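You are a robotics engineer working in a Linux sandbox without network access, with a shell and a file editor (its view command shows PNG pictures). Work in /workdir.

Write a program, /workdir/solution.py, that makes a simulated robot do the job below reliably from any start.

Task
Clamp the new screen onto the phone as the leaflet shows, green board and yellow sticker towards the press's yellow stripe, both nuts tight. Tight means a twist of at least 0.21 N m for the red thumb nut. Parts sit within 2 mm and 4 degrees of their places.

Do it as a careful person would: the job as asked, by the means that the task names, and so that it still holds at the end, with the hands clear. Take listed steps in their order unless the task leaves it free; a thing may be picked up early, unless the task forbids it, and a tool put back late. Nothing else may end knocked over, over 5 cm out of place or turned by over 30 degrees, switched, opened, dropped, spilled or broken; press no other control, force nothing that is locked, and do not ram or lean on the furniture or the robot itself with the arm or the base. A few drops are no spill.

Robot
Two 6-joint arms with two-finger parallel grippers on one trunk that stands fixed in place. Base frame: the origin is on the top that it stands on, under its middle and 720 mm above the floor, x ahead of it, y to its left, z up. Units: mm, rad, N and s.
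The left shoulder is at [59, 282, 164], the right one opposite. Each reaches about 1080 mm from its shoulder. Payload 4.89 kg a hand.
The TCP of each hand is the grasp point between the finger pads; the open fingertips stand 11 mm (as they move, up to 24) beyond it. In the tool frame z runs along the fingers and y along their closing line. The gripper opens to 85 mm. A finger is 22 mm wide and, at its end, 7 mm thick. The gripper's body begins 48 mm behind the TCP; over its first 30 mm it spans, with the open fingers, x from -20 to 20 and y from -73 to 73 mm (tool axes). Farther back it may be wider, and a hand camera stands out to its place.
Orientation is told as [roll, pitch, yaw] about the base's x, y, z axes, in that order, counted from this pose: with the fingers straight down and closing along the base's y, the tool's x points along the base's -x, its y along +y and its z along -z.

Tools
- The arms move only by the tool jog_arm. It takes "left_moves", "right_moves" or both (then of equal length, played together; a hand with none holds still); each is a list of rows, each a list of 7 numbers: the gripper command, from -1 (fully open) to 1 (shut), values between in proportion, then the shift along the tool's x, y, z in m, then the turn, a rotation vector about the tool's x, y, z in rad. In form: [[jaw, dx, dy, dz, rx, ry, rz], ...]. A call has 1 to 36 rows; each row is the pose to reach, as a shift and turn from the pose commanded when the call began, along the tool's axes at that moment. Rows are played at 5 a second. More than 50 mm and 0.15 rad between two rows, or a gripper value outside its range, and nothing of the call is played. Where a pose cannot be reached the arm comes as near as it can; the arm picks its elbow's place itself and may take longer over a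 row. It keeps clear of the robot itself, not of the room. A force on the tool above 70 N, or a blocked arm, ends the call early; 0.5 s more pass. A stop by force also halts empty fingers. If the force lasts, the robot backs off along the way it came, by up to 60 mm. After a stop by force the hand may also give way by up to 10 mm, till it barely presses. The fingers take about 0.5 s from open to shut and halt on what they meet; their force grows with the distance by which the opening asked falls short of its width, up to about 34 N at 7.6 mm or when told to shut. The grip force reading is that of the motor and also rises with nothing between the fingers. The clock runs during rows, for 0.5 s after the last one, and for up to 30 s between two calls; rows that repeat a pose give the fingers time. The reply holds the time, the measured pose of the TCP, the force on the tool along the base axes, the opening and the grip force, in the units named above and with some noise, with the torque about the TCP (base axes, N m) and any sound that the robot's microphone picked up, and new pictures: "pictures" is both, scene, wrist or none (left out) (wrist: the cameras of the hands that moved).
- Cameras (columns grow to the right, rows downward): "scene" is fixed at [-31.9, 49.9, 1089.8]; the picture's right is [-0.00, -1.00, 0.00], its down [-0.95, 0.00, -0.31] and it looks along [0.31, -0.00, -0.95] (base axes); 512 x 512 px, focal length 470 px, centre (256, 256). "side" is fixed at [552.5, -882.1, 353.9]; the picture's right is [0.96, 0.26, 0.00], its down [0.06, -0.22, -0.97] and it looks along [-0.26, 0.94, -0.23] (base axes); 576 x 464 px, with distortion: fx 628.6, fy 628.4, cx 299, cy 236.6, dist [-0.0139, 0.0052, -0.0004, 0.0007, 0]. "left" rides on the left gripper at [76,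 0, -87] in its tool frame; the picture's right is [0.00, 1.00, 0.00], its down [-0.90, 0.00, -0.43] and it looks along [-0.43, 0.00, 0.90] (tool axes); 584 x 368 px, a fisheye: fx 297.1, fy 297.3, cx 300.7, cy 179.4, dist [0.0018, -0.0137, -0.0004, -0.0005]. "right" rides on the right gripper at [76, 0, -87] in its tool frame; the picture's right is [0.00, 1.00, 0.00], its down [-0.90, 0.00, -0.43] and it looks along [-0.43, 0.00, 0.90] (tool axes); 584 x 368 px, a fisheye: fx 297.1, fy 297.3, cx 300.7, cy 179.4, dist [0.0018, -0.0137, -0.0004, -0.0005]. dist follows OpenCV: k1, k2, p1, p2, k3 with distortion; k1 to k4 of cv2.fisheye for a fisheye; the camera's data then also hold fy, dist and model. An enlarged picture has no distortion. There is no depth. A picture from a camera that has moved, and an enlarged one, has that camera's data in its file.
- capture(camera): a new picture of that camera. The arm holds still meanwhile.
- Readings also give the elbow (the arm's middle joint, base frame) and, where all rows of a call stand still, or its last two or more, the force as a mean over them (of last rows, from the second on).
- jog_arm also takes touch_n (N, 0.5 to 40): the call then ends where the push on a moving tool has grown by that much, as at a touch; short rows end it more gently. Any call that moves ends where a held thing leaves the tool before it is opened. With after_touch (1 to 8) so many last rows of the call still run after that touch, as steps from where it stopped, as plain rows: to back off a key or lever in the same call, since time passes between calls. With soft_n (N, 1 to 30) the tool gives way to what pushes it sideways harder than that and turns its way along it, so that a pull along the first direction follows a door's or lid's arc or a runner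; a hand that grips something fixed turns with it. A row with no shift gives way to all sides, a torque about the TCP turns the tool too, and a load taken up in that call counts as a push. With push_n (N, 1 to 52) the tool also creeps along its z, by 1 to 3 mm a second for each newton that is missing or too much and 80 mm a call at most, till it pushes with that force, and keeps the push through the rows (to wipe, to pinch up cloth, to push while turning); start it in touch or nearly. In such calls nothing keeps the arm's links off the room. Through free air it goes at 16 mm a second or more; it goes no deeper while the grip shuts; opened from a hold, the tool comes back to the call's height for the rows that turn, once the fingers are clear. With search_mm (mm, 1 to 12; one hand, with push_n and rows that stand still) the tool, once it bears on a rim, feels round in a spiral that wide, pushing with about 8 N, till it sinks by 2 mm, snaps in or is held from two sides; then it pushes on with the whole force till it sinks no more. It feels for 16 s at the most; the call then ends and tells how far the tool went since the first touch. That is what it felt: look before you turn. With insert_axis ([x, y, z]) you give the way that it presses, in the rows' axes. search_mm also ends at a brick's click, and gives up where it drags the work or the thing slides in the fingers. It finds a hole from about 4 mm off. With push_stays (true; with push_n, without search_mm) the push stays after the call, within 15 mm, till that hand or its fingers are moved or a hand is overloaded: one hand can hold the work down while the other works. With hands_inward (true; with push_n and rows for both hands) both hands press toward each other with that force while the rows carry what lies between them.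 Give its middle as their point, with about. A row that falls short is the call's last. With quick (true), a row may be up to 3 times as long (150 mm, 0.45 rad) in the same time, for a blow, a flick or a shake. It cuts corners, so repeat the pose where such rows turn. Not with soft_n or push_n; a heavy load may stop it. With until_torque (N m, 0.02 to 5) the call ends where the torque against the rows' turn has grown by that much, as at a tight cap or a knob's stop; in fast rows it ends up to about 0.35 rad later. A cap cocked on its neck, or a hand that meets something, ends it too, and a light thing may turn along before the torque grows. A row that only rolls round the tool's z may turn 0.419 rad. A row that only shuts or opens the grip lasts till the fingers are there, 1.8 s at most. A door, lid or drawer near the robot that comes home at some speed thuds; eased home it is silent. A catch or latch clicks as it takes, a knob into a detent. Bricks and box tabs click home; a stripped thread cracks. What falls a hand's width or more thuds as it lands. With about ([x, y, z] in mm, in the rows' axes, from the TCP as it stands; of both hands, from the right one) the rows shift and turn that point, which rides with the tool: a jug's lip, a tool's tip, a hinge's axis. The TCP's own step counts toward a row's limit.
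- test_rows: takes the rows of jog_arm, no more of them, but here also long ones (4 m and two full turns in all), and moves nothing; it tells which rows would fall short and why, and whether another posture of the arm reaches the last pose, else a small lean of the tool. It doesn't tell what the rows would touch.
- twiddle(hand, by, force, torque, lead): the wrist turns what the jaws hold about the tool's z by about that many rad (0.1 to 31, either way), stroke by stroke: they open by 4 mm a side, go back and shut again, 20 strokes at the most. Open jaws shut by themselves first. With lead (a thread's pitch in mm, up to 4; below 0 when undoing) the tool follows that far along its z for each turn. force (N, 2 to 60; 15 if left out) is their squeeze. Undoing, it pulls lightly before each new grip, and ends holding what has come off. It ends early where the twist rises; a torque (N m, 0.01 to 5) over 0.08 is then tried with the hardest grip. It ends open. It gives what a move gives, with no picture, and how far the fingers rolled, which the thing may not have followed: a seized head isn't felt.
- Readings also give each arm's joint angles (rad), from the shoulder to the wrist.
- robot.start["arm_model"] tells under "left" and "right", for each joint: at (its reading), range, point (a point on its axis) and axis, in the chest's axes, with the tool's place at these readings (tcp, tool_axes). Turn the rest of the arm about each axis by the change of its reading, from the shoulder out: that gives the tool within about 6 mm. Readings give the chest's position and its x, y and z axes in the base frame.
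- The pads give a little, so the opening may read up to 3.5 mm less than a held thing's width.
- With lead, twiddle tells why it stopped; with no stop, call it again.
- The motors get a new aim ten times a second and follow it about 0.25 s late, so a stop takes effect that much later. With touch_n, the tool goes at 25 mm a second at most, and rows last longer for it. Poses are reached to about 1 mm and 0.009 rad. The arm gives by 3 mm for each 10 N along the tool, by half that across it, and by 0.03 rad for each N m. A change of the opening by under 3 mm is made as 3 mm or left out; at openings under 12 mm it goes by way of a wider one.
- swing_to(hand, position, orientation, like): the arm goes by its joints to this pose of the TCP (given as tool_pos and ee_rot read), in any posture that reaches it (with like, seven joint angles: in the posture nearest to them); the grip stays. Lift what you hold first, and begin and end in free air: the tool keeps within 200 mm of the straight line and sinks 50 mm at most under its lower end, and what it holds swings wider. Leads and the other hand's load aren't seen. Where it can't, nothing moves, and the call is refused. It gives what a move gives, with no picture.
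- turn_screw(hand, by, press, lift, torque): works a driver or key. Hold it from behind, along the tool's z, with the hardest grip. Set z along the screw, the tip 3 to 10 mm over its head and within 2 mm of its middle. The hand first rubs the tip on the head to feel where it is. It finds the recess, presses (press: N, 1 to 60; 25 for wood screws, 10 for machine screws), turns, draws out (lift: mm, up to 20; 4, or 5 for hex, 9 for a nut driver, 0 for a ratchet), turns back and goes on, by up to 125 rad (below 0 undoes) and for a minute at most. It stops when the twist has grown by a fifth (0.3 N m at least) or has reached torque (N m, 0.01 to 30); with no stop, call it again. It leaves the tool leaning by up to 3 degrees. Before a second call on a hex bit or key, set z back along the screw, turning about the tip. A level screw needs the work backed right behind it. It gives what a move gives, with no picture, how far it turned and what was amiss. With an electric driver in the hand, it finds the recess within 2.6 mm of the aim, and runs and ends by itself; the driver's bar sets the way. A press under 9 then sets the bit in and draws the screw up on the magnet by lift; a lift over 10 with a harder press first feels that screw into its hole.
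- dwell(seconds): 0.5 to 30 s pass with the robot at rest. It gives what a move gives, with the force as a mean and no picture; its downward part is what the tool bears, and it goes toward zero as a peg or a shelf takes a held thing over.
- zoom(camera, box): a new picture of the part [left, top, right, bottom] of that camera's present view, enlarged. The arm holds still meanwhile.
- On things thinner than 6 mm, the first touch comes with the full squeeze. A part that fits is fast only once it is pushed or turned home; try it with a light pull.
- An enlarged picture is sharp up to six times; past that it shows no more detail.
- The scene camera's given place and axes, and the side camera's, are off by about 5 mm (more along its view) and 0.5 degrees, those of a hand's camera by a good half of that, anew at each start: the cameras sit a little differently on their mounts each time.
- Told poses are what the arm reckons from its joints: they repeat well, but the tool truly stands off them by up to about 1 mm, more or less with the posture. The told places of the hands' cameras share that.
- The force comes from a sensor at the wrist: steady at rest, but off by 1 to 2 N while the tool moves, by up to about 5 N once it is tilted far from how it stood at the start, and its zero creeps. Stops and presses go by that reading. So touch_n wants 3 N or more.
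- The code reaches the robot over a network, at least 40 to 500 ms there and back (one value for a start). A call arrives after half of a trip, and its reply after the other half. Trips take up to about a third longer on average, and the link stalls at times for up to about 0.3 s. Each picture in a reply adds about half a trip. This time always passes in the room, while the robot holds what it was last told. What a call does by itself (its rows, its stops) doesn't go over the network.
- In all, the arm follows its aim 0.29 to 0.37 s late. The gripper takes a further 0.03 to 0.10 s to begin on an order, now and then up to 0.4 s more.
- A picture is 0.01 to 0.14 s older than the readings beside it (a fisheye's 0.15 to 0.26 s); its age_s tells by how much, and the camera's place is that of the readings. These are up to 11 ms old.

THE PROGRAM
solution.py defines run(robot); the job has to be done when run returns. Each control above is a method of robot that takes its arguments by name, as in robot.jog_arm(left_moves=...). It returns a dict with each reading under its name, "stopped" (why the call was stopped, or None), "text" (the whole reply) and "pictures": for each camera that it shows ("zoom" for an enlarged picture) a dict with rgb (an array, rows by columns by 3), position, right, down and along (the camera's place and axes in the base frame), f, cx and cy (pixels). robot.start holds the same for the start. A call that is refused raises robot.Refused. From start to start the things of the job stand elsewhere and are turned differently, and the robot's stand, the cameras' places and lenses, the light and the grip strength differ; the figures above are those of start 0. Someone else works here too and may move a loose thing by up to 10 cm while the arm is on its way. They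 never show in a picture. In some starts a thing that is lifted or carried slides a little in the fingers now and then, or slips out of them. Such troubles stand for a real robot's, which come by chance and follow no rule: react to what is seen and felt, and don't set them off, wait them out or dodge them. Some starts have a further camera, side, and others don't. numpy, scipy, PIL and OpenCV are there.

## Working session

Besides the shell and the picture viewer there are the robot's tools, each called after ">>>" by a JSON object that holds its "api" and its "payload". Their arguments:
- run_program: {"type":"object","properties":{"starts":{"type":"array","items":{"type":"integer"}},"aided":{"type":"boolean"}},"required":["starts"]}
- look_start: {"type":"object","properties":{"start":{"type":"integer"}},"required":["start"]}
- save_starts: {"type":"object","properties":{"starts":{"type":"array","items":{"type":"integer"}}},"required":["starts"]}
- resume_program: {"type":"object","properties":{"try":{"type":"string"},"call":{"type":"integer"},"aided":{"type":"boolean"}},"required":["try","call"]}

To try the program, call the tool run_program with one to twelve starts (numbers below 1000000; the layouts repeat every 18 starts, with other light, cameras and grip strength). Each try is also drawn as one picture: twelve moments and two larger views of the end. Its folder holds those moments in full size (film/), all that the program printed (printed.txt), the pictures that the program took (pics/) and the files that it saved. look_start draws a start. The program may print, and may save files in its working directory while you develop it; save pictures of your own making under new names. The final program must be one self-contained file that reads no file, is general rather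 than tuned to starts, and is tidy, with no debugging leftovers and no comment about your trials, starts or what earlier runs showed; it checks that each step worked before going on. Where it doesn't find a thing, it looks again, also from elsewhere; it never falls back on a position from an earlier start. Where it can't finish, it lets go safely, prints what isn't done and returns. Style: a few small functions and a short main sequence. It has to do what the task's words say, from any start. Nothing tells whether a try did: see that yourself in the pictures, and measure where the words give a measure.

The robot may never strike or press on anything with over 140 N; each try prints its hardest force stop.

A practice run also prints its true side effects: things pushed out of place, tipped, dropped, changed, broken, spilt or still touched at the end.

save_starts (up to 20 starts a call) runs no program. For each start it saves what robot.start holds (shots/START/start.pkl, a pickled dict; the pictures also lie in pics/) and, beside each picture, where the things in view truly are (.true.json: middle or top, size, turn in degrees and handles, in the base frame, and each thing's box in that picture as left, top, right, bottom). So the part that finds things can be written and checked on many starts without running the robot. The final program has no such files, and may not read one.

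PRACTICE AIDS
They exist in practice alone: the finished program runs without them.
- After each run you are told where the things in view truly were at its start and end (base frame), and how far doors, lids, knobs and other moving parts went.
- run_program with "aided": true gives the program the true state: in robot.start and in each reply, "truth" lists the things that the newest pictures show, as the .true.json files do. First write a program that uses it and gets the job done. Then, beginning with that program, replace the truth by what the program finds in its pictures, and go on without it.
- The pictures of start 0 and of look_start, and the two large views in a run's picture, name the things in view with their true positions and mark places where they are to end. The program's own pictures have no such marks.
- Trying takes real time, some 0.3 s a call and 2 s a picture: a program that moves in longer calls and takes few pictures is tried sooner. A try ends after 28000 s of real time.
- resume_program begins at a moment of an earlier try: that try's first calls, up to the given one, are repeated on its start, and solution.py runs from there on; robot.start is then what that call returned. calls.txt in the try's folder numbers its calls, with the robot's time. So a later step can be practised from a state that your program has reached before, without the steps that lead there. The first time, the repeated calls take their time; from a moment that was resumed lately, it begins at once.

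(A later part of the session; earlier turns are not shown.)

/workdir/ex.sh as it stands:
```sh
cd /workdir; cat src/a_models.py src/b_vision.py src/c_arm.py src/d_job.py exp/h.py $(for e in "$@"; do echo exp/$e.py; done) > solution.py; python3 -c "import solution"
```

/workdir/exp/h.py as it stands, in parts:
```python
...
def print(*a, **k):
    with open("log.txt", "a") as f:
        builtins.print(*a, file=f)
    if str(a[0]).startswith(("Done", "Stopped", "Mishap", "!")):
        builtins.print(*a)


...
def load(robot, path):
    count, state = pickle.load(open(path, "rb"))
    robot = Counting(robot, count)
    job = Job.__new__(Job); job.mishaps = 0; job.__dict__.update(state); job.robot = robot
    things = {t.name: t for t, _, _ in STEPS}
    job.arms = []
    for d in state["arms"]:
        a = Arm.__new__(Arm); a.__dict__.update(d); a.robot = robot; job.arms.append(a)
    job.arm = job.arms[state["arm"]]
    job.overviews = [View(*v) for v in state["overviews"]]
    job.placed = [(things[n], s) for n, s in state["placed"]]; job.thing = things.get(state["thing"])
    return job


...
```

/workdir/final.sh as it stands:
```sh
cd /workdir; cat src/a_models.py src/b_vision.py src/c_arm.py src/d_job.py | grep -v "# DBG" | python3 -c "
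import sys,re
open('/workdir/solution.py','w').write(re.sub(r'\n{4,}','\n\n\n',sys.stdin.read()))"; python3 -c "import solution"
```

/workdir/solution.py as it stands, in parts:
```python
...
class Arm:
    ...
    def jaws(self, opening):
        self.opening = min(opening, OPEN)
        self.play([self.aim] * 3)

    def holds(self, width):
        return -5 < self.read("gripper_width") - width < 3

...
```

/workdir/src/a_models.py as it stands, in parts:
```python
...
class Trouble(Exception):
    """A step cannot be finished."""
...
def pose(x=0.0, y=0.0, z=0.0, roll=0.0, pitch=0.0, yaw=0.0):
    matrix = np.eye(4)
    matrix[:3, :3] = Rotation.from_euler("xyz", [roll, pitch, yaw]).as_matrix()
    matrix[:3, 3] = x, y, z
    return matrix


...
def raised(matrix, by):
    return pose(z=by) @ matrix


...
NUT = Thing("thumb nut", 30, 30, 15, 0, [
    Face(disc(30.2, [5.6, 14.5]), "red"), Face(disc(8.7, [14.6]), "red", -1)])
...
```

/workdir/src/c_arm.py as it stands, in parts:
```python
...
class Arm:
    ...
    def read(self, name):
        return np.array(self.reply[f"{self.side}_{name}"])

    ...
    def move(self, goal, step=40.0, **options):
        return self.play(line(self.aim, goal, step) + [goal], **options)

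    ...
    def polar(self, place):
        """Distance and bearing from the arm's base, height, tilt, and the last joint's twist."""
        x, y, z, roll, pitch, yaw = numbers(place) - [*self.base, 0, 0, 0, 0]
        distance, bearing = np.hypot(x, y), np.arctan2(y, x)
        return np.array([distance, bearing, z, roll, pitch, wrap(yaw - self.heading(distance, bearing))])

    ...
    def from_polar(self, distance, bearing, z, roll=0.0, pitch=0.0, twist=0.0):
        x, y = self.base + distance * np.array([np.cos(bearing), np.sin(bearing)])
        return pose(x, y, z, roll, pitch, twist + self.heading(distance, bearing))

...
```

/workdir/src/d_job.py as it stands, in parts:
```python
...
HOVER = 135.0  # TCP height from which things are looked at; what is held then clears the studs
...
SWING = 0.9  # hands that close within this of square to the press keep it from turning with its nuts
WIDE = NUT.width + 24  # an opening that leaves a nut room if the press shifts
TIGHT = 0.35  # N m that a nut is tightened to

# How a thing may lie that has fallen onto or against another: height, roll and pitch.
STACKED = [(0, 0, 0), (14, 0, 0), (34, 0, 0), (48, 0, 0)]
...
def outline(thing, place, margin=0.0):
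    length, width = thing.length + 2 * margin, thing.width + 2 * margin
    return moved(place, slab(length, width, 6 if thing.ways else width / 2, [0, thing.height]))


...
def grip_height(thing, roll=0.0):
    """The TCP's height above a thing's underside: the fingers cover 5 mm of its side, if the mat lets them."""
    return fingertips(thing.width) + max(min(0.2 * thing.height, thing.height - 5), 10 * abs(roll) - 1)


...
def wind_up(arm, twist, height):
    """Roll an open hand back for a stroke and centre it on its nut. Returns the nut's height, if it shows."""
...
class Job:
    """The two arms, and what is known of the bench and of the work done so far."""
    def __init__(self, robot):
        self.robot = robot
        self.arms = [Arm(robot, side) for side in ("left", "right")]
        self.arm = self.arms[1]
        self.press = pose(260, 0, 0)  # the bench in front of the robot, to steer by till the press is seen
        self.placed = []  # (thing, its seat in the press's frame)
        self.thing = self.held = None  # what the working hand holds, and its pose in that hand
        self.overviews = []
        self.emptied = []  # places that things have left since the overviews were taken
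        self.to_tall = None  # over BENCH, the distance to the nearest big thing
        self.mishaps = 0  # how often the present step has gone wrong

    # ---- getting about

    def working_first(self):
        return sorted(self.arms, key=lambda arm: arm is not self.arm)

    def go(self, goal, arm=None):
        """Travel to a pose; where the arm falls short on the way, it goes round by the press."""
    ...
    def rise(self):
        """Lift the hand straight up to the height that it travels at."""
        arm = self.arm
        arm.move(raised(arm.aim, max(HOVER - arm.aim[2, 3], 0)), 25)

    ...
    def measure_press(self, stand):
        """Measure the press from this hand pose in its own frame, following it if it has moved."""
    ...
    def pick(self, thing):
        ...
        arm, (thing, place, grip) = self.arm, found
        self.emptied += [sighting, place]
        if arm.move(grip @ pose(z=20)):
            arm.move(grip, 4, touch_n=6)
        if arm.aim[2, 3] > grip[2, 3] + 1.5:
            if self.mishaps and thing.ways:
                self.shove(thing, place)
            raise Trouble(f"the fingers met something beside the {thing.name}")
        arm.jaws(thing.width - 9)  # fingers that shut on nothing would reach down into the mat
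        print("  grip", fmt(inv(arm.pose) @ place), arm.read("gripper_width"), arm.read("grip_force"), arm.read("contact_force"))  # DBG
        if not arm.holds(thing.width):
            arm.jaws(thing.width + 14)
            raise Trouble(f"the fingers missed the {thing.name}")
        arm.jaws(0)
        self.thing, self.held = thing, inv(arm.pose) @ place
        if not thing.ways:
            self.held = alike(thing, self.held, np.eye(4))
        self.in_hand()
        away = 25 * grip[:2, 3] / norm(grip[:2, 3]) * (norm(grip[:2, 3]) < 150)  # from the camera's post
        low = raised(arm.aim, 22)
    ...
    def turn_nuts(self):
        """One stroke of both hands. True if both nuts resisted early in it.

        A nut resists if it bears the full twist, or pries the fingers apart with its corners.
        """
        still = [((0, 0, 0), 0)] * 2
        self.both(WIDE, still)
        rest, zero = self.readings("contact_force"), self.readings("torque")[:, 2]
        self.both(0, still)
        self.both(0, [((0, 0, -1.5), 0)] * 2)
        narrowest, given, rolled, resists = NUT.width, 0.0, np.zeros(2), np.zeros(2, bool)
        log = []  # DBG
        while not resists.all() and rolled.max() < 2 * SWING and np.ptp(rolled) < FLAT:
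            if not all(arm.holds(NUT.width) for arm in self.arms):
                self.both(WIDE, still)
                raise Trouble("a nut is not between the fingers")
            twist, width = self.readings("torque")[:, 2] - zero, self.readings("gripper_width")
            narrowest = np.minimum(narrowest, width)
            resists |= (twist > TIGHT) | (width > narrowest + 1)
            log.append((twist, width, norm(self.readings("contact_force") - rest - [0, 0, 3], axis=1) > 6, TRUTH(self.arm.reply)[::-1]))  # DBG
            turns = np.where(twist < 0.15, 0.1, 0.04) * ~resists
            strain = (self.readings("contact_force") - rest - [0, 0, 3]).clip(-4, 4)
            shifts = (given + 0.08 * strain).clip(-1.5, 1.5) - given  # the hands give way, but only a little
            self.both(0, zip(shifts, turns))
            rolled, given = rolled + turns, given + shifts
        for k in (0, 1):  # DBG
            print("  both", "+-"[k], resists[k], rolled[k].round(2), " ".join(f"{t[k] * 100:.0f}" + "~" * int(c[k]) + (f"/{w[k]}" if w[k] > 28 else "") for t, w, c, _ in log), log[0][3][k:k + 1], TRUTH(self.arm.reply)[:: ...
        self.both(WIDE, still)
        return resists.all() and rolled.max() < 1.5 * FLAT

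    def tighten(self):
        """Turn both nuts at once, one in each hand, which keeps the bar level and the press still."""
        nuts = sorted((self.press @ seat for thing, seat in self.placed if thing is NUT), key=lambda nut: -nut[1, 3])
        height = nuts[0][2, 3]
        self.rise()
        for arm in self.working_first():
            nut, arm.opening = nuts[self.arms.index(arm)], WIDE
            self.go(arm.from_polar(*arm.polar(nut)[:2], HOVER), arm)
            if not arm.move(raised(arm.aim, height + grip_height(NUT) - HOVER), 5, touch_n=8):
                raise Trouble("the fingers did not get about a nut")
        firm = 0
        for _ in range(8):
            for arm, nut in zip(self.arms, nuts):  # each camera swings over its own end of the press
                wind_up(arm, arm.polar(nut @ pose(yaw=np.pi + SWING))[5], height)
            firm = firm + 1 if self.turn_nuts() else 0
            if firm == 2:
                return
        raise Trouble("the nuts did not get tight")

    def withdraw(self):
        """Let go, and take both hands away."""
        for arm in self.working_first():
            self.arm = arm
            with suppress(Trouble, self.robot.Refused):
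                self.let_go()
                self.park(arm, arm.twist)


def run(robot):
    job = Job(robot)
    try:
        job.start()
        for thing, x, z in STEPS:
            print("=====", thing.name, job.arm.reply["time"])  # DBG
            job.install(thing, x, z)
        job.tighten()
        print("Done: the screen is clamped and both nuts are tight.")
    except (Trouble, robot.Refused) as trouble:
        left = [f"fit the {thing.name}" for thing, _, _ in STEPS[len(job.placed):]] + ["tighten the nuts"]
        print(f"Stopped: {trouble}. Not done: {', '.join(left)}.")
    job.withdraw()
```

```bash
cd /workdir; grep -hE '^  nut (left|right)' runs/06[4-9]_*/log.txt runs/07*_start*/log.txt runs/080_*/log.txt | awk '{print $(NF-1)}' | sort -n | head -20 | tr '\n' ' '; grep -E '^  nut (left|right).* 0\.[0-4][0-9]* [0-9.]*$' runs/06[4-9]_*/log.txt runs/07*_start*/log.txt runs/080_*/log.txt | cut -c1-120 | head; cat exp/r.py exp/r91.py; grep -n "saved\|STOP\|Mishap" runs/080_start101/log.txt | head -5; sed -n 68,90p runs/080_start101/calls.txt | tr '\n' ';'
```

```text
0.0 0.1 0.51 0.51 0.54 0.54 0.54 0.55 0.56 0.56 0.56 0.56 0.56 0.56 0.56 0.56 0.56 0.56 0.56 0.56 runs/080_start104/log.txt:  nut left [2.33 0.35 0.66 | 0.00 0.01 -0.01] 0.1 57.0
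runs/080_start104/log.txt:  nut right [0.00 0.00 0.00 | 0.00 0.00 0.00] 0.0 57.0


_pick = Job.pick


def run(robot):
    job = load_at(robot, STATE, SIDE)
    job.arm.opening = 0
    first = [True]

    def pick(self, thing):
        if first:
            first.pop()
            raise Trouble("slipped")
        return _pick(self, thing)
    Job.pick = pick
    carry_on(job, UPTO)
    job.withdraw()
STATE, SIDE, UPTO = "/workdir/runs/072_start91/state_8.pkl", "right", 10
12:saved 0 at call 44
27:  STOP 71 jog_arm stopped in row 4 (right hand): the held thing left the tool; the commanded pose is now the measured one
30:Mishap: the red pad is not in the fingers.
81:Mishap: the red pad was not found.
126:Mishap: the red pad was not found.
68 211.7 s jog_arm;69 212.1 s zoom;70 212.9 s zoom;71 214.8 s jog_arm;72 217.1 s jog_arm;73 218.7 s jog_arm;74 220.4 s jog_arm;75 222.1 s jog_arm;76 224.0 s jog_arm;77 225.9 s jog_arm;78 227.6 s jog_arm;79 228.0 s capture;80 234.1 s jog_arm;81 236.8 s jog_arm;82 237.2 s capture;83 243.4 s jog_arm;84 246.9 s jog_arm;85 247.3 s capture;86 254.5 s jog_arm;87 254.9 s test_rows;88 259.6 s jog_arm;89 260.0 s capture;90 284.6 s jog_arm;
```

```bash
cd /workdir; python3 - <<'EOF'
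p='src/d_job.py'; s=open(p).read()
a=s.index('    def tighten(self):'); b=s.index('    def withdraw(self):')
s=s[:a]+'''    def turn_home(self):
        """Turn both nuts at once, one in each hand, till they resist two strokes running."""
        nuts = sorted((self.press @ seat for thing, seat in self.placed if thing is NUT), key=lambda nut: -nut[1, 3])
        height = nuts[0][2, 3]
        self.rise()
        for arm in self.working_first():
            nut, arm.opening = nuts[self.arms.index(arm)], WIDE
            self.go(arm.from_polar(*arm.polar(nut)[:2], HOVER), arm)
            if not arm.move(raised(arm.aim, height + grip_height(NUT) - HOVER), 5, touch_n=8):
                raise Trouble("the fingers did not get about a nut")
        firm = 0
        for _ in range(8):
            for arm, nut in zip(self.arms, nuts):  # each camera swings over its own end of the press
                if wind_up(arm, arm.polar(nut @ pose(yaw=np.pi + SWING))[5], height) is None:
                    raise Trouble("a nut does not show between the fingers")
            firm = firm + 1 if self.turn_nuts() else 0
            if firm == 2:
                return
        raise Trouble("the nuts do not resist")

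    def tighten(self):
        """The last step, tried again from a new look at the press after a mishap."""
        for _ in range(4):
            try:
                return self.turn_home()
            except Trouble as trouble:
                print(f"Mishap: {trouble}.")
                self.withdraw()
                self.measure_press(pose(-15, 0, HOVER))
        raise Trouble("the nuts did not get tight")

'''+s[b:]
open(p,'w').write(s)
EOF
cat > exp/v.py <<'EOF'


def state(reply):
    t = reply.get("truth") or []
    nuts = sorted([e for e in t if "red thumb" in e["name"] and e["centre"][2] > 50], key=lambda e: -e["centre"][1])
    bar = [e for e in t if e["name"] == "gold pressure bar"]
    if not bar:
        return "?"
    b = bar[0]
    return f"{[int((e['yaw'] - b['yaw']) % 360) for e in nuts]}{[int(v) for v in b['centre']]}{b['yaw']:.0f}".replace(" ", "")


_turn_nuts = Job.turn_nuts
N = [0]


def turn_nuts(self):
    r = _turn_nuts(self)
    N[0] += 1
    print("!", r, self.robot.count, state(self.arms[0].reply))
    if N[0] in FORCE:
        raise Trouble("forced")
    return r


FORCE = (1, 2)
Job.turn_nuts = turn_nuts
EOF
bash ex.sh v
```

```text
(no output)
```

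>>> {"api": "resume_program", "payload": {"try": "080_start104", "call": 445, "aided": true}}

```text
start 104: the program ran to its end; ended at 1379 s after 165 calls; force stops 0; side effects: none; picture: runs/085_start104/film.png
truly, at the start (base frame, mm): red press pad middle [204.0, 342.0, 3.0], turned -60.0 degrees; white phone body middle [372.0, 296.0, 4.0], turned 175.0 degrees; new phone screen middle [357.0, 64.0, 10.0], turned -80.0 degrees; blue press pad middle [13.0, -134.0, 3.0], turned 148.0 degrees; gold pressure bar middle [291.0, 185.0, 5.0], turned -6.0 degrees; white collar middle [331.0, -278.0, 5.0], turned -76.0 degrees; white collar middle [336.0, -64.0, 5.0], turned 85.0 degrees; red thumb nut middle [244.0, -174.0, 8.0], turned 142.0 degrees; red thumb nut middle [339.0, -201.0, 8.0], turned 172.0 degrees; screen press leaflet middle [579.0, -66.0, 133.0], turned -91.0 degrees; black thumb nut middle [373.0, -330.0, 8.0], turned -90.0 degrees; small white monitor middle [455.0, -435.0, 43.0], turned -90.0 degrees; screen rest middle [357.0, 64.0, 4.0], turned -80.0 degrees; black thumb nut middle [315.0, -330.0, 8.0], turned -90.0 degrees; monitor rest middle [455.0, -435.0, 9.0], turned -90.0 degrees; short orange spacer middle [380.0, -407.0, 10.0], turned -90.0 degrees
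truly, at the end (base frame, mm): red press pad middle [215.0, 16.0, 19.0], turned -91.0 degrees; white phone body middle [215.0, 16.0, 26.0], turned -91.0 degrees; new phone screen middle [215.0, 16.0, 30.0], turned -91.0 degrees; blue press pad middle [214.0, 16.0, 35.0], turned 89.0 degrees; gold pressure bar middle [215.0, 17.0, 43.0], turned -92.0 degrees; white collar middle [212.0, -70.0, 52.0], turned -70.0 degrees; red thumb nut middle [213.0, -70.0, 64.0], turned 137.0 degrees; red thumb nut middle [217.0, 102.0, 64.0], turned -59.0 degrees
! False 482 [70,268][220,10,43]-91
Mishap: forced.
! True 529 [52,253][218,13,43]-90
Mishap: forced.
! True 580 [25,212][217,14,43]-91
! True 600 [31,228][215,17,43]-92
Done
```

```bash
cd /workdir; echo 'STATE, SIDE, UPTO = "/workdir/runs/080_start101/state_0.pkl", "right", 1' > exp/r101.py; bash ex.sh r r101
```

```text
(no output)
```

>>> {"api": "resume_program", "payload": {"try": "080_start101", "call": 72}}

```text
start 101: the program ran to its end; ended at 505 s after 86 calls; force stops 0; side effects: none; picture: runs/086_start101/film.png
truly, at the start (base frame, mm): red press pad middle [58.0, 215.0, 3.0], turned -20.0 degrees; white phone body middle [449.0, 332.0, 4.0], turned 0.0 degrees; new phone screen middle [468.0, 101.0, 10.0], turned -85.0 degrees; blue press pad middle [329.0, -191.0, 3.0], turned -7.0 degrees; gold pressure bar middle [381.0, 44.0, 5.0], turned -94.0 degrees; white collar middle [165.0, -52.0, 5.0], turned 156.0 degrees; white collar middle [197.0, -178.0, 5.0], turned -31.0 degrees; red thumb nut middle [169.0, 116.0, 8.0], turned -83.0 degrees; red thumb nut middle [361.0, -106.0, 8.0], turned -4.0 degrees; screen press leaflet middle [628.0, 73.0, 133.0],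 turned -88.0 degrees; small white monitor middle [505.0, -385.0, 43.0], turned -90.0 degrees; black thumb nut middle [423.0, -280.0, 8.0], turned -90.0 degrees; monitor rest middle [505.0, -385.0, 9.0], turned -90.0 degrees; short orange spacer middle [430.0, -357.0, 10.0], turned -90.0 degrees; long black spacer middle [430.0, -425.0, 28.0], turned -90.0 degrees; black thumb nut middle [365.0, -280.0, 8.0], turned -90.0 degrees
truly, at the end (base frame, mm): red press pad middle [272.0, 60.0, 19.0], turned 90.0 degrees; white phone body middle [449.0, 332.0, 4.0], turned 0.0 degrees; new phone screen middle [468.0, 101.0, 10.0], turned -85.0 degrees; blue press pad middle [329.0, -191.0, 3.0], turned -7.0 degrees; gold pressure bar middle [381.0, 44.0, 5.0], turned -94.0 degrees; white collar middle [165.0, -52.0, 5.0], turned 156.0 degrees; white collar middle [197.0, -178.0, 5.0], turned -31.0 degrees; red thumb nut middle [169.0, 116.0, 8.0], turned -83.0 degrees; red thumb nut middle [361.0, -106.0, 8.0], turned -4.0 degrees
Mishap: slipped.
Mishap: the red pad is not in the fingers.
Done
```

```bash
cd /workdir; cut -c1-170 runs/086_start101/log.txt
```

```text
===== red pad 217.1
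saved 0 at call 44
Mishap: slipped.
  TROUBLE slipped None
  sighting [286.00 68.00 0.00 | 0.00 0.00 90.00] 0.52
  plan right 94 0
  hover right [('[283.66 59.85 26.48 | -23.83 -0.61 90.11]', 0.81), ('[283.66 59.80 26.84 | -24.13 -0.43 90.10]', 0.81), ('[283.66 59.82 27.00 | -24.17 -0.21 90.09]', 0.8
  plan right 40 0
  hover right [('[283.80 60.36 26.21 | -23.81 -0.77 90.06]', 0.83), ('[283.79 60.29 26.55 | -24.05 -0.60 90.05]', 0.83), ('[283.78 60.28 26.72 | -24.10 -0.38 90.04]', 0.8
  low [283.35 60.62 27.03 | -23.12 0.13 89.94] 0.97
  grip [-0.06 -0.97 -10.16 | -23.81 0.02 -0.07] 53.5 16.5 [ 0.6 -0.2  1.1]
  in hand [0.20 -1.14 -9.95 | -23.99 -0.03 -0.00] 0.79 53.2 
Mishap: the red pad is not in the fingers.
  TROUBLE the red pad is not in the fingers None
  laid [369.70 241.20 22.30 | -0.11 -0.29 0.00] [-0.1  0.  -0.1]
  sighting [370.00 236.00 0.00 | 0.00 0.00 0.00] 0.86
  plan left 23 15
  hover left [('[368.59 238.06 0.21 | -0.09 -0.01 0.28]', 0.99), ('[368.59 238.06 0.21 | -0.09 -0.01 0.28]', 0.99), ('[368.59 238.06 0.21 | -0.09 -0.01 0.28]', 0.99)]
  low [368.85 237.79 0.34 | 0.02 -0.02 0.20] 1.0
  grip [-15.69 -0.18 -21.63 | -0.09 0.09 -0.09] 56.0 29.4 [-0.6  1.2  3.9]
  in hand [-15.66 -0.13 -21.59 | -0.12 0.08 0.04] 0.94 56.0 
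  in hand [-15.64 -0.13 -21.68 | -0.09 0.15 0.04] 0.9 55.5 
  press [-0.59 0.51 -0.07 | -0.05 0.00 0.18] 0.74
  in hand [-14.71 -0.06 -25.87 | -0.27 -7.06 -0.12] 0.91 55.5 
  in hand [-14.79 -0.07 -26.18 | -0.27 -7.33 -0.14] 0.94 55.5 
  press [0.07 0.13 -0.15 | -0.01 0.11 -0.01] 0.85
  in hand [-14.68 -0.06 -26.20 | -0.26 -7.28 -0.13] 0.91 56.0 
  down True [0.31 -0.41 0.48 | -0.01 -0.00 0.23] [-0.3  1.7  5.6] [-0.09  0.14  0.01]
  press [-0.12 0.29 -0.18 | -0.01 0.01 -0.03] 0.78
  seated [-0.50 0.27 -0.19 | -0.06 0.06 0.24] 0.89
Done
```

```bash
cd /workdir; python3 - <<'EOF'
p='src/d_job.py'; s=open(p).read()
def rep(a,b):
    global s
    assert s.count(a)==1,(s.count(a),a)
    s=s.replace(a,b)
rep('''        arm.jaws(thing.width - 9)  # fingers that shut''','''        span = np.ptp(outline(thing, inv(grip) @ place)[:, 1])
        arm.jaws(span - 9)  # fingers that shut''')
rep('''        if not arm.holds(thing.width):
            arm.jaws(thing.width + 14)''','''        if not arm.holds(span):
            arm.jaws(thing.width + 14)''')
rep('''TIGHT = 0.35  # N m that a nut is tightened to
''','''TIGHT = 0.35  # N m that a nut is tightened to
ENOUGH = 0.23  # N m that will do where the grip gives way first
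''')
rep('''        self.mishaps = 0  # how often the present step has gone wrong
''','''        self.mishaps = 0  # how often the present step has gone wrong
        self.borne = np.zeros(2)  # the greatest twist that each hand has put on its nut
''')
rep('''            narrowest = np.minimum(narrowest, width)
            resists |= (twist > TIGHT) | (width > narrowest + 1)
''','''            narrowest, self.borne = np.minimum(narrowest, width), np.maximum(self.borne, twist)
            resists |= (twist > TIGHT) | ((width > narrowest + 1) & (self.borne > ENOUGH))
''')
rep('''        print("Done: the screen is clamped and both nuts are tight.")''','''        print(f"Done: the screen is clamped, and the nuts bore {job.borne[0]:.2f} and {job.borne[1]:.2f} N m.")''')
open(p,'w').write(s)
p='exp/h.py'; s=open(p).read()
rep('job.mishaps = 0; job.__dict__','job.mishaps = 0; job.borne = np.zeros(2); job.__dict__')
open(p,'w').write(s)
EOF
bash final.sh; awk 'length>120{print FILENAME": "FNR": "length}' solution.py; grep -n "DBG\|fmt\|TRUTH" solution.py; bash ex.sh
```

```text
(no output)
```

>>> {"api": "run_program", "payload": {"starts": [106,107,108,109,110,111,112,113,114,115,116,117]}}

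```text
start 106: the program ran to its end; ended at 1291 s after 575 calls; force stops 0; side effects: none; picture: runs/087_start106/film.png
truly, at the start (base frame, mm): red press pad middle [195.0, 366.0, 3.0], turned -21.0 degrees; white phone body middle [476.0, 389.0, 4.0], turned 89.0 degrees; new phone screen middle [477.0, 107.0, 10.0], turned -91.0 degrees; blue press pad middle [148.0, -52.0, 3.0], turned -103.0 degrees; gold pressure bar middle [384.0, 70.0, 5.0], turned 89.0 degrees; white collar middle [390.0, -70.0, 5.0], turned -86.0 degrees; white collar middle [347.0, -98.0, 5.0], turned 61.0 degrees; red thumb nut middle [119.0, 148.0, 8.0], turned -147.0 degrees; red thumb nut middle [281.0, -141.0, 8.0], turned 108.0 degrees; black thumb nut middle [423.0, -230.0, 8.0], turned -90.0 degrees; screen press leaflet middle [620.0, 142.0, 133.0], turned -90.0 degrees; small white monitor middle [505.0, -335.0, 43.0], turned -90.0 degrees; black thumb nut middle [365.0, -230.0, 8.0], turned -90.0 degrees; short orange spacer middle [430.0, -307.0, 10.0], turned -90.0 degrees; monitor rest middle [505.0, -335.0, 9.0], turned -90.0 degrees; gold board clamp middle [305.0, -230.0, 4.0], turned -90.0 degrees
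truly, at the end (base frame, mm): red press pad middle [272.0, 109.0, 19.0], turned 90.0 degrees; white phone body middle [272.0, 110.0, 26.0], turned -90.0 degrees; new phone screen middle [272.0, 110.0, 30.0], turned -90.0 degrees; blue press pad middle [271.0, 110.0, 35.0], turned -90.0 degrees; gold pressure bar middle [271.0, 110.0, 43.0], turned 90.0 degrees; white collar middle [272.0, 24.0, 52.0], turned 33.0 degrees; white collar middle [271.0, 195.0, 52.0], turned 119.0 degrees; red thumb nut middle [272.0, 24.0, 64.0], turned -42.0 degrees; red thumb nut middle [272.0, 196.0, 64.0], turned -92.0 degrees
Mishap: the red pad needs a better grip.
Done: the screen is clamped, and the nuts bore 0.47 and 0.43 N m.

start 107: the program ran to its end; ended at 1112 s after 522 calls; force stops 0; side effects: none; picture: runs/087_start107/film.png
truly, at the start (base frame, mm): red press pad middle [81.0, 165.0, 3.0], turned 88.0 degrees; white phone body middle [320.0, 259.0, 4.0], turned -171.0 degrees; new phone screen middle [454.0, 82.0, 10.0], turned -88.0 degrees; blue press pad middle [218.0, -153.0, 3.0], turned 0.0 degrees; gold pressure bar middle [373.0, -37.0, 5.0], turned -95.0 degrees; white collar middle [176.0, -234.0, 5.0], turned 42.0 degrees; white collar middle [124.0, 43.0, 5.0], turned -21.0 degrees; red thumb nut middle [467.0, -206.0, 8.0], turned -51.0 degrees; red thumb nut middle [369.0, -200.0, 8.0], turned 36.0 degrees; screen press leaflet middle [623.0, -11.0, 133.0], turned -91.0 degrees; black thumb nut middle [423.0, -280.0, 8.0], turned -90.0 degrees; small white monitor middle [505.0, -385.0, 43.0], turned -90.0 degrees; black thumb nut middle [365.0, -280.0, 8.0], turned -90.0 degrees; short orange spacer middle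 [430.0, -357.0, 10.0], turned -90.0 degrees; monitor rest middle [505.0, -385.0, 9.0], turned -90.0 degrees; gold board clamp middle [305.0, -280.0, 4.0], turned -90.0 degrees
truly, at the end (base frame, mm): red press pad middle [269.0, 61.0, 19.0], turned 91.0 degrees; white phone body middle [269.0, 61.0, 26.0], turned -90.0 degrees; new phone screen middle [269.0, 61.0, 30.0], turned -89.0 degrees; blue press pad middle [269.0, 61.0, 35.0], turned 90.0 degrees; gold pressure bar middle [269.0, 61.0, 43.0], turned -90.0 degrees; white collar middle [270.0, -25.0, 52.0], turned 24.0 degrees; white collar middle [269.0, 147.0, 52.0], turned -16.0 degrees; red thumb nut middle [268.0, 147.0, 64.0], turned -39.0 degrees; red thumb nut middle [270.0, -25.0, 64.0], turned 44.0 degrees
Done: the screen is clamped, and the nuts bore 0.48 and 0.45 N m.

start 108: the program ran to its end; ended at 1000 s after 502 calls; force stops 0; side effects: none; picture: runs/087_start108/film.png
truly, at the start (base frame, mm): red press pad middle [136.0, 119.0, 3.0], turned 15.0 degrees; white phone body middle [415.0, 293.0, 4.0], turned -160.0 degrees; new phone screen middle [474.0, 66.0, 10.0], turned -89.0 degrees; blue press pad middle [303.0, -157.0, 3.0], turned -74.0 degrees; gold pressure bar middle [382.0, 63.0, 5.0], turned -84.0 degrees; white collar middle [388.0, -180.0, 5.0], turned 31.0 degrees; white collar middle [173.0, -42.0, 5.0], turned 117.0 degrees; red thumb nut middle [521.0, -155.0, 8.0], turned 83.0 degrees; red thumb nut middle [386.0, -127.0, 8.0], turned -69.0 degrees; screen press leaflet middle [627.0, 135.0, 133.0], turned -91.0 degrees; small white monitor middle [505.0, -385.0, 43.0], turned -90.0 degrees; black thumb nut middle [423.0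, -280.0, 8.0], turned -90.0 degrees; monitor rest middle [505.0, -385.0, 9.0], turned -90.0 degrees; screen rest middle [474.0, 66.0, 4.0], turned -89.0 degrees; short orange spacer middle [430.0, -357.0, 10.0], turned -90.0 degrees; black thumb nut middle [365.0, -280.0, 8.0], turned -90.0 degrees
truly, at the end (base frame, mm): red press pad middle [270.0, 60.0, 19.0], turned 89.0 degrees; white phone body middle [271.0, 59.0, 26.0], turned -91.0 degrees; new phone screen middle [271.0, 60.0, 30.0], turned -91.0 degrees; blue press pad middle [271.0, 59.0, 35.0], turned -91.0 degrees; gold pressure bar middle [271.0, 60.0, 43.0], turned -91.0 degrees; white collar middle [272.0, 146.0, 52.0], turned 73.0 degrees; white collar middle [269.0, -26.0, 52.0], turned -68.0 degrees; red thumb nut middle [270.0, -27.0, 64.0], turned -65.0 degrees; red thumb nut middle [272.0, 145.0, 64.0], turned 70.0 degrees
Done: the screen is clamped, and the nuts bore 0.48 and 0.45 N m.

start 109: the program ran to its end; ended at 1027 s after 509 calls; force stops 0; side effects: none; picture: runs/087_start109/film.png
truly, at the start (base frame, mm): red press pad middle [92.0, 172.0, 3.0], turned 124.0 degrees; white phone body middle [307.0, 189.0, 4.0], turned -171.0 degrees; new phone screen middle [418.0, 16.0, 10.0], turned -93.0 degrees; blue press pad middle [98.0, -126.0, 3.0], turned -66.0 degrees; gold pressure bar middle [327.0, 9.0, 5.0], turned -93.0 degrees; white collar middle [340.0, -131.0, 5.0], turned 58.0 degrees; white collar middle [403.0, -218.0, 5.0], turned -81.0 degrees; red thumb nut middle [185.0, -174.0, 8.0], turned -113.0 degrees; red thumb nut middle [285.0, -177.0, 8.0], turned -58.0 degrees; screen press leaflet middle [574.0, 10.0, 133.0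], turned -90.0 degrees; small white monitor middle [455.0, -435.0, 43.0], turned -90.0 degrees; black thumb nut middle [373.0, -330.0, 8.0], turned -90.0 degrees; monitor rest middle [455.0, -435.0, 9.0], turned -90.0 degrees; short orange spacer middle [380.0, -407.0, 10.0], turned -90.0 degrees; black thumb nut middle [315.0, -330.0, 8.0], turned -90.0 degrees; screen rest middle [418.0, 16.0, 4.0], turned -93.0 degrees
truly, at the end (base frame, mm): red press pad middle [221.0, 10.0, 19.0], turned 90.0 degrees; white phone body middle [221.0, 10.0, 26.0], turned -90.0 degrees; new phone screen middle [221.0, 10.0, 30.0], turned -90.0 degrees; blue press pad middle [222.0, 10.0, 35.0], turned -90.0 degrees; gold pressure bar middle [221.0, 11.0, 43.0], turned -90.0 degrees; white collar middle [221.0, -75.0, 52.0], turned -93.0 degrees; white collar middle [222.0, 96.0, 52.0], turned -8.0 degrees; red thumb nut middle [221.0, -76.0, 64.0], turned 114.0 degrees; red thumb nut middle [222.0, 96.0, 64.0], turned 102.0 degrees
Done: the screen is clamped, and the nuts bore 0.38 and 0.42 N m.

start 110: the program ran to its end; ended at 907 s after 501 calls; force stops 0; side effects: none; picture: runs/087_start110/film.png
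truly, at the start (base frame, mm): red press pad middle [41.0, 244.0, 3.0], turned 162.0 degrees; white phone body middle [326.0, 254.0, 4.0], turned -165.0 degrees; new phone screen middle [420.0, -31.0, 10.0], turned -99.0 degrees; blue press pad middle [97.0, -158.0, 3.0], turned 73.0 degrees; gold pressure bar middle [323.0, 35.0, 5.0], turned -94.0 degrees; white collar middle [354.0, -225.0, 5.0], turned 172.0 degrees; white collar middle [109.0, 74.0, 5.0], turned 108.0 degrees; red thumb nut middle [321.0, -159.0, 8.0], turned -93.0 degrees; red thumb nut middle [417.0, -247.0, 8.0], turned -122.0 degrees; screen press leaflet middle [582.0, -81.0, 133.0], turned -89.0 degrees; black thumb nut middle [373.0, -330.0, 8.0], turned -90.0 degrees; small white monitor middle [455.0, -435.0, 43.0], turned -90.0 degrees; black thumb nut middle [315.0, -330.0, 8.0], turned -90.0 degrees; monitor rest middle [455.0, -435.0, 9.0], turned -90.0 degrees; short orange spacer middle [380.0, -407.0, 10.0], turned -90.0 degrees; long black spacer middle [380.0, -475.0, 28.0], turned -90.0 degrees
truly, at the end (base frame, mm): red press pad middle [221.0, 10.0, 19.0], turned 90.0 degrees; white phone body middle [221.0, 10.0, 26.0], turned -90.0 degrees; new phone screen middle [221.0, 10.0, 30.0], turned -90.0 degrees; blue press pad middle [221.0, 10.0, 35.0], turned 90.0 degrees; gold pressure bar middle [221.0, 10.0, 43.0], turned -90.0 degrees; white collar middle [221.0, 96.0, 52.0], turned -113.0 degrees; white collar middle [221.0, -76.0, 52.0], turned -87.0 degrees; red thumb nut middle [221.0, 96.0, 64.0], turned 61.0 degrees; red thumb nut middle [221.0, -76.0, 64.0], turned 80.0 degrees
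Done: the screen is clamped, and the nuts bore 0.53 and 0.41 N m.

start 111: the program ran to its end; ended at 1857 s after 712 calls; force stops 0; side effects: none; picture: runs/087_start111/film.png
truly, at the start (base frame, mm): red press pad middle [274.0, 212.0, 3.0], turned 95.0 degrees; white phone body middle [435.0, 291.0, 4.0], turned 143.0 degrees; new phone screen middle [466.0, -11.0, 10.0], turned -93.0 degrees; blue press pad middle [283.0, -194.0, 3.0], turned -83.0 degrees; gold pressure bar middle [368.0, -21.0, 5.0], turned -93.0 degrees; white collar middle [492.0, -148.0, 5.0], turned -131.0 degrees; white collar middle [410.0, -265.0, 5.0], turned 163.0 degrees; red thumb nut middle [412.0, -194.0, 8.0], turned -14.0 degrees; red thumb nut middle [35.0, -89.0, 8.0], turned 58.0 degrees; screen press leaflet middle [623.0, 48.0, 133.0], turned -89.0 degrees; small white monitor middle [505.0, -435.0, 43.0], turned -90.0 degrees; black thumb nut middle [423.0, -330.0, 8.0], turned -90.0 degrees; monitor rest middle [505.0, -435.0, 9.0], turned -90.0 degrees; short orange spacer middle [430.0, -407.0, 10.0], turned -90.0 degrees; long black spacer middle [430.0, -475.0, 28.0], turned -90.0 degrees; black thumb nut middle [365.0, -330.0, 8.0], turned -90.0 degrees
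truly, at the end (base frame, mm): red press pad middle [272.0, 9.0, 19.0], turned 90.0 degrees; white phone body middle [271.0, 9.0, 26.0], turned -91.0 degrees; new phone screen middle [271.0, 9.0, 30.0], turned -91.0 degrees; blue press pad middle [271.0, 10.0, 35.0], turned -91.0 degrees; gold pressure bar middle [271.0, 10.0, 43.0], turned -91.0 degrees; white collar middle [270.0, -76.0, 52.0], turned 112.0 degrees; white collar middle [272.0, 96.0, 52.0], turned -156.0 degrees; red thumb nut middle [272.0, 95.0, 64.0], turned 141.0 degrees; red thumb nut middle [271.0, -77.0, 64.0], turned 108.0 degrees
Mishap: the screen is not in the fingers.
Mishap: the fingers met something beside the screen.
Mishap: the fingers met something beside the screen.
Mishap: the fingers missed the screen.
Mishap: the fingers met something beside the screen.
Mishap: the right arm stopped in row 8 (right hand): the held thing left the tool; the commanded pose is now the measured one.
Mishap: the fingers met something beside the screen.
Done: the screen is clamped, and the nuts bore 0.47 and 0.42 N m.

start 112: the program ran to its end; ended at 1100 s after 570 calls; force stops 0; side effects: none; picture: runs/087_start112/film.png
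truly, at the start (base frame, mm): red press pad middle [76.0, 137.0, 3.0], turned -51.0 degrees; white phone body middle [367.0, 285.0, 4.0], turned -67.0 degrees; new phone screen middle [423.0, -19.0, 10.0], turned -89.0 degrees; blue press pad middle [107.0, -113.0, 3.0], turned -86.0 degrees; gold pressure bar middle [342.0, 161.0, 5.0], turned 178.0 degrees; white collar middle [371.0, 92.0, 5.0], turned 42.0 degrees; white collar middle [319.0, 73.0, 5.0], turned 157.0 degrees; red thumb nut middle [414.0, -214.0, 8.0], turned 76.0 degrees; red thumb nut middle [353.0, -158.0, 8.0], turned 17.0 degrees; screen press leaflet middle [575.0, -16.0, 133.0], turned -93.0 degrees; black thumb nut middle [373.0, -330.0, 8.0], turned -90.0 degrees; small white monitor middle [455.0, -435.0, 43.0], turned -90.0 degrees; black thumb nut middle [315.0, -330.0, 8.0], turned -90.0 degrees; monitor rest middle [455.0, -435.0, 9.0], turned -90.0 degrees; short orange spacer middle [380.0, -407.0, 10.0], turned -90.0 degrees; keypad mobile leaflet middle [459.0, 740.0, 133.0], turned -90.0 degrees
truly, at the end (base frame, mm): red press pad middle [220.0, 9.0, 19.0], turned -90.0 degrees; white phone body middle [221.0, 9.0, 26.0], turned -90.0 degrees; new phone screen middle [221.0, 9.0, 30.0], turned -90.0 degrees; blue press pad middle [220.0, 10.0, 35.0], turned -90.0 degrees; gold pressure bar middle [221.0, 9.0, 43.0], turned 90.0 degrees; white collar middle [221.0, -77.0, 52.0], turned -156.0 degrees; white collar middle [220.0, 95.0, 52.0], turned 142.0 degrees; red thumb nut middle [221.0, -76.0, 64.0], turned 145.0 degrees; red thumb nut middle [220.0, 96.0, 64.0], turned 108.0 degrees
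Mishap: the pressure bar needs a better grip.
Done: the screen is clamped, and the nuts bore 0.50 and 0.50 N m.

start 113: the program ran to its end; ended at 2420 s after 920 calls; force stops 0; side effects: none; picture: runs/087_start113/film.png
truly, at the start (base frame, mm): red press pad middle [101.0, 166.0, 3.0], turned -79.0 degrees; white phone body middle [276.0, 273.0, 4.0], turned 94.0 degrees; new phone screen middle [465.0, 82.0, 10.0], turned -89.0 degrees; blue press pad middle [96.0, -140.0, 3.0], turned 51.0 degrees; gold pressure bar middle [382.0, 198.0, 5.0], turned -87.0 degrees; white collar middle [437.0, -107.0, 5.0], turned -117.0 degrees; white collar middle [325.0, -216.0, 5.0], turned -153.0 degrees; red thumb nut middle [361.0, -59.0, 8.0], turned 80.0 degrees; red thumb nut middle [368.0, 52.0, 8.0], turned 159.0 degrees; screen press leaflet middle [614.0, -3.0, 133.0], turned -92.0 degrees; black thumb nut middle [423.0, -280.0, 8.0], turned -90.0 degrees; screen rest middle [465.0, 82.0, 4.0], turned -89.0 degrees; small white monitor middle [505.0, -385.0, 43.0], turned -90.0 degrees; black thumb nut middle [365.0, -280.0, 8.0], turned -90.0 degrees; short orange spacer middle [430.0, -357.0, 10.0], turned -90.0 degrees; monitor rest middle [505.0, -385.0, 9.0], turned -90.0 degrees
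truly, at the end (base frame, mm): red press pad middle [259.0, 66.0, 19.0], turned -91.0 degrees; white phone body middle [259.0, 66.0, 26.0], turned -91.0 degrees; new phone screen middle [259.0, 66.0, 30.0], turned -91.0 degrees; blue press pad middle [258.0, 66.0, 35.0], turned 89.0 degrees; gold pressure bar middle [259.0, 66.0, 43.0], turned -92.0 degrees; white collar middle [256.0, -20.0, 52.0], turned 102.0 degrees; white collar middle [262.0, 152.0, 52.0], turned -80.0 degrees; red thumb nut middle [261.0, 152.0, 64.0], turned -118.0 degrees; red thumb nut middle [257.0, -20.0, 64.0], turned 179.0 degrees
Mishap: the right arm stopped in row 4 (right hand): the held thing left the tool; the commanded pose is now the measured one.
Mishap: the right arm stopped in row 10 (right hand): the held thing left the tool; the commanded pose is now the measured one.
Mishap: the fingers missed the red pad.
Mishap: the right arm stopped in row 4 (right hand): the held thing left the tool; the commanded pose is now the measured one.
Mishap: the fingers missed the screen.
Mishap: the fingers met something beside the screen.
Mishap: the left arm stopped in row 5 (left hand): the held thing left the tool; the commanded pose is now the measured one.
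Mishap: the fingers missed the screen.
Mishap: the left arm stopped in row 10 (left hand): the held thing left the tool; the commanded pose is now the measured one.
Mishap: the pressure bar is not in the fingers.
Done: the screen is clamped, and the nuts bore 0.50 and 0.42 N m.

start 114: the program ran to its end; ended at 1102 s after 560 calls; force stops 0; side effects: none; picture: runs/087_start114/film.png
truly, at the start (base frame, mm): red press pad middle [174.0, 305.0, 3.0], turned 120.0 degrees; white phone body middle [94.0, -58.0, 4.0], turned 84.0 degrees; new phone screen middle [358.0, -91.0, 10.0], turned -95.0 degrees; blue press pad middle [161.0, -192.0, 3.0], turned 22.0 degrees; gold pressure bar middle [350.0, 218.0, 5.0], turned -152.0 degrees; white collar middle [144.0, 138.0, 5.0], turned 122.0 degrees; white collar middle [25.0, -199.0, 5.0], turned -74.0 degrees; red thumb nut middle [279.0, -145.0, 8.0], turned -124.0 degrees; red thumb nut middle [429.0, -20.0, 8.0], turned -16.0 degrees; screen press leaflet middle [571.0, -28.0, 133.0], turned -91.0 degrees; black thumb nut middle [373.0, -330.0, 8.0], turned -90.0 degrees; small white monitor middle [455.0, -435.0, 43.0], turned -90.0 degrees; black thumb nut middle [315.0, -330.0, 8.0], turned -90.0 degrees; monitor rest middle [455.0, -435.0, 9.0], turned -90.0 degrees; short orange spacer middle [380.0, -407.0, 10.0], turned -90.0 degrees; screen press middle [222.0, 10.0, 37.0], turned -90.0 degrees
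truly, at the end (base frame, mm): red press pad middle [221.0, 10.0, 19.0], turned -90.0 degrees; white phone body middle [221.0, 10.0, 26.0], turned -90.0 degrees; new phone screen middle [221.0, 10.0, 30.0], turned -90.0 degrees; blue press pad middle [221.0, 10.0, 35.0], turned 90.0 degrees; gold pressure bar middle [221.0, 11.0, 43.0], turned 90.0 degrees; white collar middle [222.0, 96.0, 52.0], turned -72.0 degrees; white collar middle [220.0, -76.0, 52.0], turned 156.0 degrees; red thumb nut middle [221.0, -76.0, 64.0], turned 79.0 degrees; red thumb nut middle [221.0, 96.0, 64.0], turned 26.0 degrees
Mishap: the red pad needs a better grip.
Done: the screen is clamped, and the nuts bore 0.48 and 0.47 N m.

start 115: the program ran to its end; ended at 1220 s after 580 calls; force stops 0; side effects: none; picture: runs/087_start115/film.png
truly, at the start (base frame, mm): red press pad middle [245.0, 274.0, 3.0], turned -60.0 degrees; white phone body middle [162.0, 69.0, 4.0], turned 79.0 degrees; new phone screen middle [460.0, 63.0, 10.0], turned -87.0 degrees; blue press pad middle [266.0, -162.0, 3.0], turned 109.0 degrees; gold pressure bar middle [361.0, -20.0, 5.0], turned -90.0 degrees; white collar middle [426.0, -91.0, 5.0], turned 88.0 degrees; white collar middle [44.0, -114.0, 5.0], turned -26.0 degrees; red thumb nut middle [365.0, -167.0, 8.0], turned 46.0 degrees; red thumb nut middle [441.0, -170.0, 8.0], turned -167.0 degrees; small white monitor middle [505.0, -385.0, 43.0], turned -90.0 degrees; screen press leaflet middle [613.0, 69.0, 133.0], turned -92.0 degrees; black thumb nut middle [423.0, -280.0, 8.0], turned -90.0 degrees; monitor rest middle [505.0, -385.0, 9.0], turned -90.0 degrees; short orange spacer middle [430.0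, -357.0, 10.0], turned -90.0 degrees; black thumb nut middle [365.0, -280.0, 8.0], turned -90.0 degrees; long black spacer middle [430.0, -425.0, 28.0], turned -90.0 degrees
truly, at the end (base frame, mm): red press pad middle [271.0, 59.0, 19.0], turned -90.0 degrees; white phone body middle [272.0, 60.0, 26.0], turned -91.0 degrees; new phone screen middle [271.0, 60.0, 30.0], turned -90.0 degrees; blue press pad middle [271.0, 59.0, 35.0], turned 89.0 degrees; gold pressure bar middle [272.0, 59.0, 43.0], turned -91.0 degrees; white collar middle [270.0, -27.0, 52.0], turned -47.0 degrees; white collar middle [272.0, 146.0, 52.0], turned 3.0 degrees; red thumb nut middle [270.0, -27.0, 64.0], turned 115.0 degrees; red thumb nut middle [272.0, 145.0, 64.0], turned -6.0 degrees
Mishap: the fingers met something beside the pressure bar.
Mishap: the fingers met something beside the pressure bar.
Done: the screen is clamped, and the nuts bore 0.42 and 0.46 N m.

start 116: the program ran to its end; ended at 881 s after 479 calls; force stops 0; side effects: none; picture: runs/087_start116/film.png
truly, at the start (base frame, mm): red press pad middle [89.0, 177.0, 3.0], turned 127.0 degrees; white phone body middle [274.0, 265.0, 4.0], turned 93.0 degrees; new phone screen middle [452.0, 97.0, 10.0], turned -92.0 degrees; blue press pad middle [271.0, -158.0, 3.0], turned -82.0 degrees; gold pressure bar middle [375.0, 59.0, 5.0], turned -93.0 degrees; white collar middle [173.0, -140.0, 5.0], turned -40.0 degrees; white collar middle [91.0, 39.0, 5.0], turned -71.0 degrees; red thumb nut middle [487.0, -245.0, 8.0], turned 162.0 degrees; red thumb nut middle [347.0, -159.0, 8.0], turned 32.0 degrees; screen press leaflet middle [605.0, 55.0, 133.0], turned -89.0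 degrees; black thumb nut middle [423.0, -280.0, 8.0], turned -90.0 degrees; small white monitor middle [505.0, -385.0, 43.0], turned -90.0 degrees; black thumb nut middle [365.0, -280.0, 8.0], turned -90.0 degrees; short orange spacer middle [430.0, -357.0, 10.0], turned -90.0 degrees; monitor rest middle [505.0, -385.0, 9.0], turned -90.0 degrees; gold board clamp middle [305.0, -280.0, 4.0], turned -90.0 degrees
truly, at the end (base frame, mm): red press pad middle [271.0, 60.0, 19.0], turned 90.0 degrees; white phone body middle [271.0, 60.0, 26.0], turned -90.0 degrees; new phone screen middle [271.0, 60.0, 30.0], turned -90.0 degrees; blue press pad middle [271.0, 60.0, 35.0], turned -90.0 degrees; gold pressure bar middle [271.0, 60.0, 43.0], turned -90.0 degrees; white collar middle [271.0, 146.0, 52.0], turned 139.0 degrees; white collar middle [270.0, -25.0, 52.0], turned 109.0 degrees; red thumb nut middle [271.0, 146.0, 64.0], turned -104.0 degrees; red thumb nut middle [271.0, -26.0, 64.0], turned 114.0 degrees
Done: the screen is clamped, and the nuts bore 0.54 and 0.47 N m.

start 117: the program ran to its end; ended at 1260 s after 570 calls; force stops 0; side effects: none; picture: runs/087_start117/film.png
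truly, at the start (base frame, mm): red press pad middle [101.0, 209.0, 3.0], turned 23.0 degrees; white phone body middle [350.0, 340.0, 4.0], turned 97.0 degrees; new phone screen middle [472.0, 125.0, 10.0], turned -92.0 degrees; blue press pad middle [136.0, -42.0, 3.0], turned -78.0 degrees; gold pressure bar middle [363.0, 105.0, 5.0], turned -89.0 degrees; white collar middle [240.0, -175.0, 5.0], turned 140.0 degrees; white collar middle [439.0, -176.0, 5.0], turned -164.0 degrees; red thumb nut middle [291.0, -186.0, 8.0], turned 85.0 degrees; red thumb nut middle [442.0, -112.0, 8.0], turned -128.0 degrees; screen press leaflet middle [628.0, 92.0, 133.0], turned -90.0 degrees; small white monitor middle [505.0, -385.0, 43.0], turned -90.0 degrees; black thumb nut middle [423.0, -280.0, 8.0], turned -90.0 degrees; black thumb nut middle [365.0, -280.0, 8.0], turned -90.0 degrees; short orange spacer middle [430.0, -357.0, 10.0], turned -90.0 degrees; monitor rest middle [505.0, -385.0, 9.0], turned -90.0 degrees; long black spacer middle [430.0, -425.0, 28.0], turned -90.0 degrees
truly, at the end (base frame, mm): red press pad middle [271.0, 60.0, 19.0], turned -90.0 degrees; white phone body middle [271.0, 59.0, 26.0], turned -90.0 degrees; new phone screen middle [271.0, 60.0, 30.0], turned -90.0 degrees; blue press pad middle [271.0, 60.0, 35.0], turned -90.0 degrees; gold pressure bar middle [271.0, 60.0, 43.0], turned -90.0 degrees; white collar middle [271.0, 146.0, 52.0], turned -160.0 degrees; white collar middle [271.0, -25.0, 52.0], turned 61.0 degrees; red thumb nut middle [271.0, 146.0, 64.0], turned -115.0 degrees; red thumb nut middle [271.0, -26.0, 64.0], turned -66.0 degrees
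Mishap: the left arm stopped in row 8 (left hand): the held thing left the tool; the commanded pose is now the measured one.
Mishap: the right arm stopped in row 7 (right hand): the held thing left the tool; the commanded pose is now the measured one.
Done: the screen is clamped, and the nuts bore 0.45 and 0.40 N m.
```

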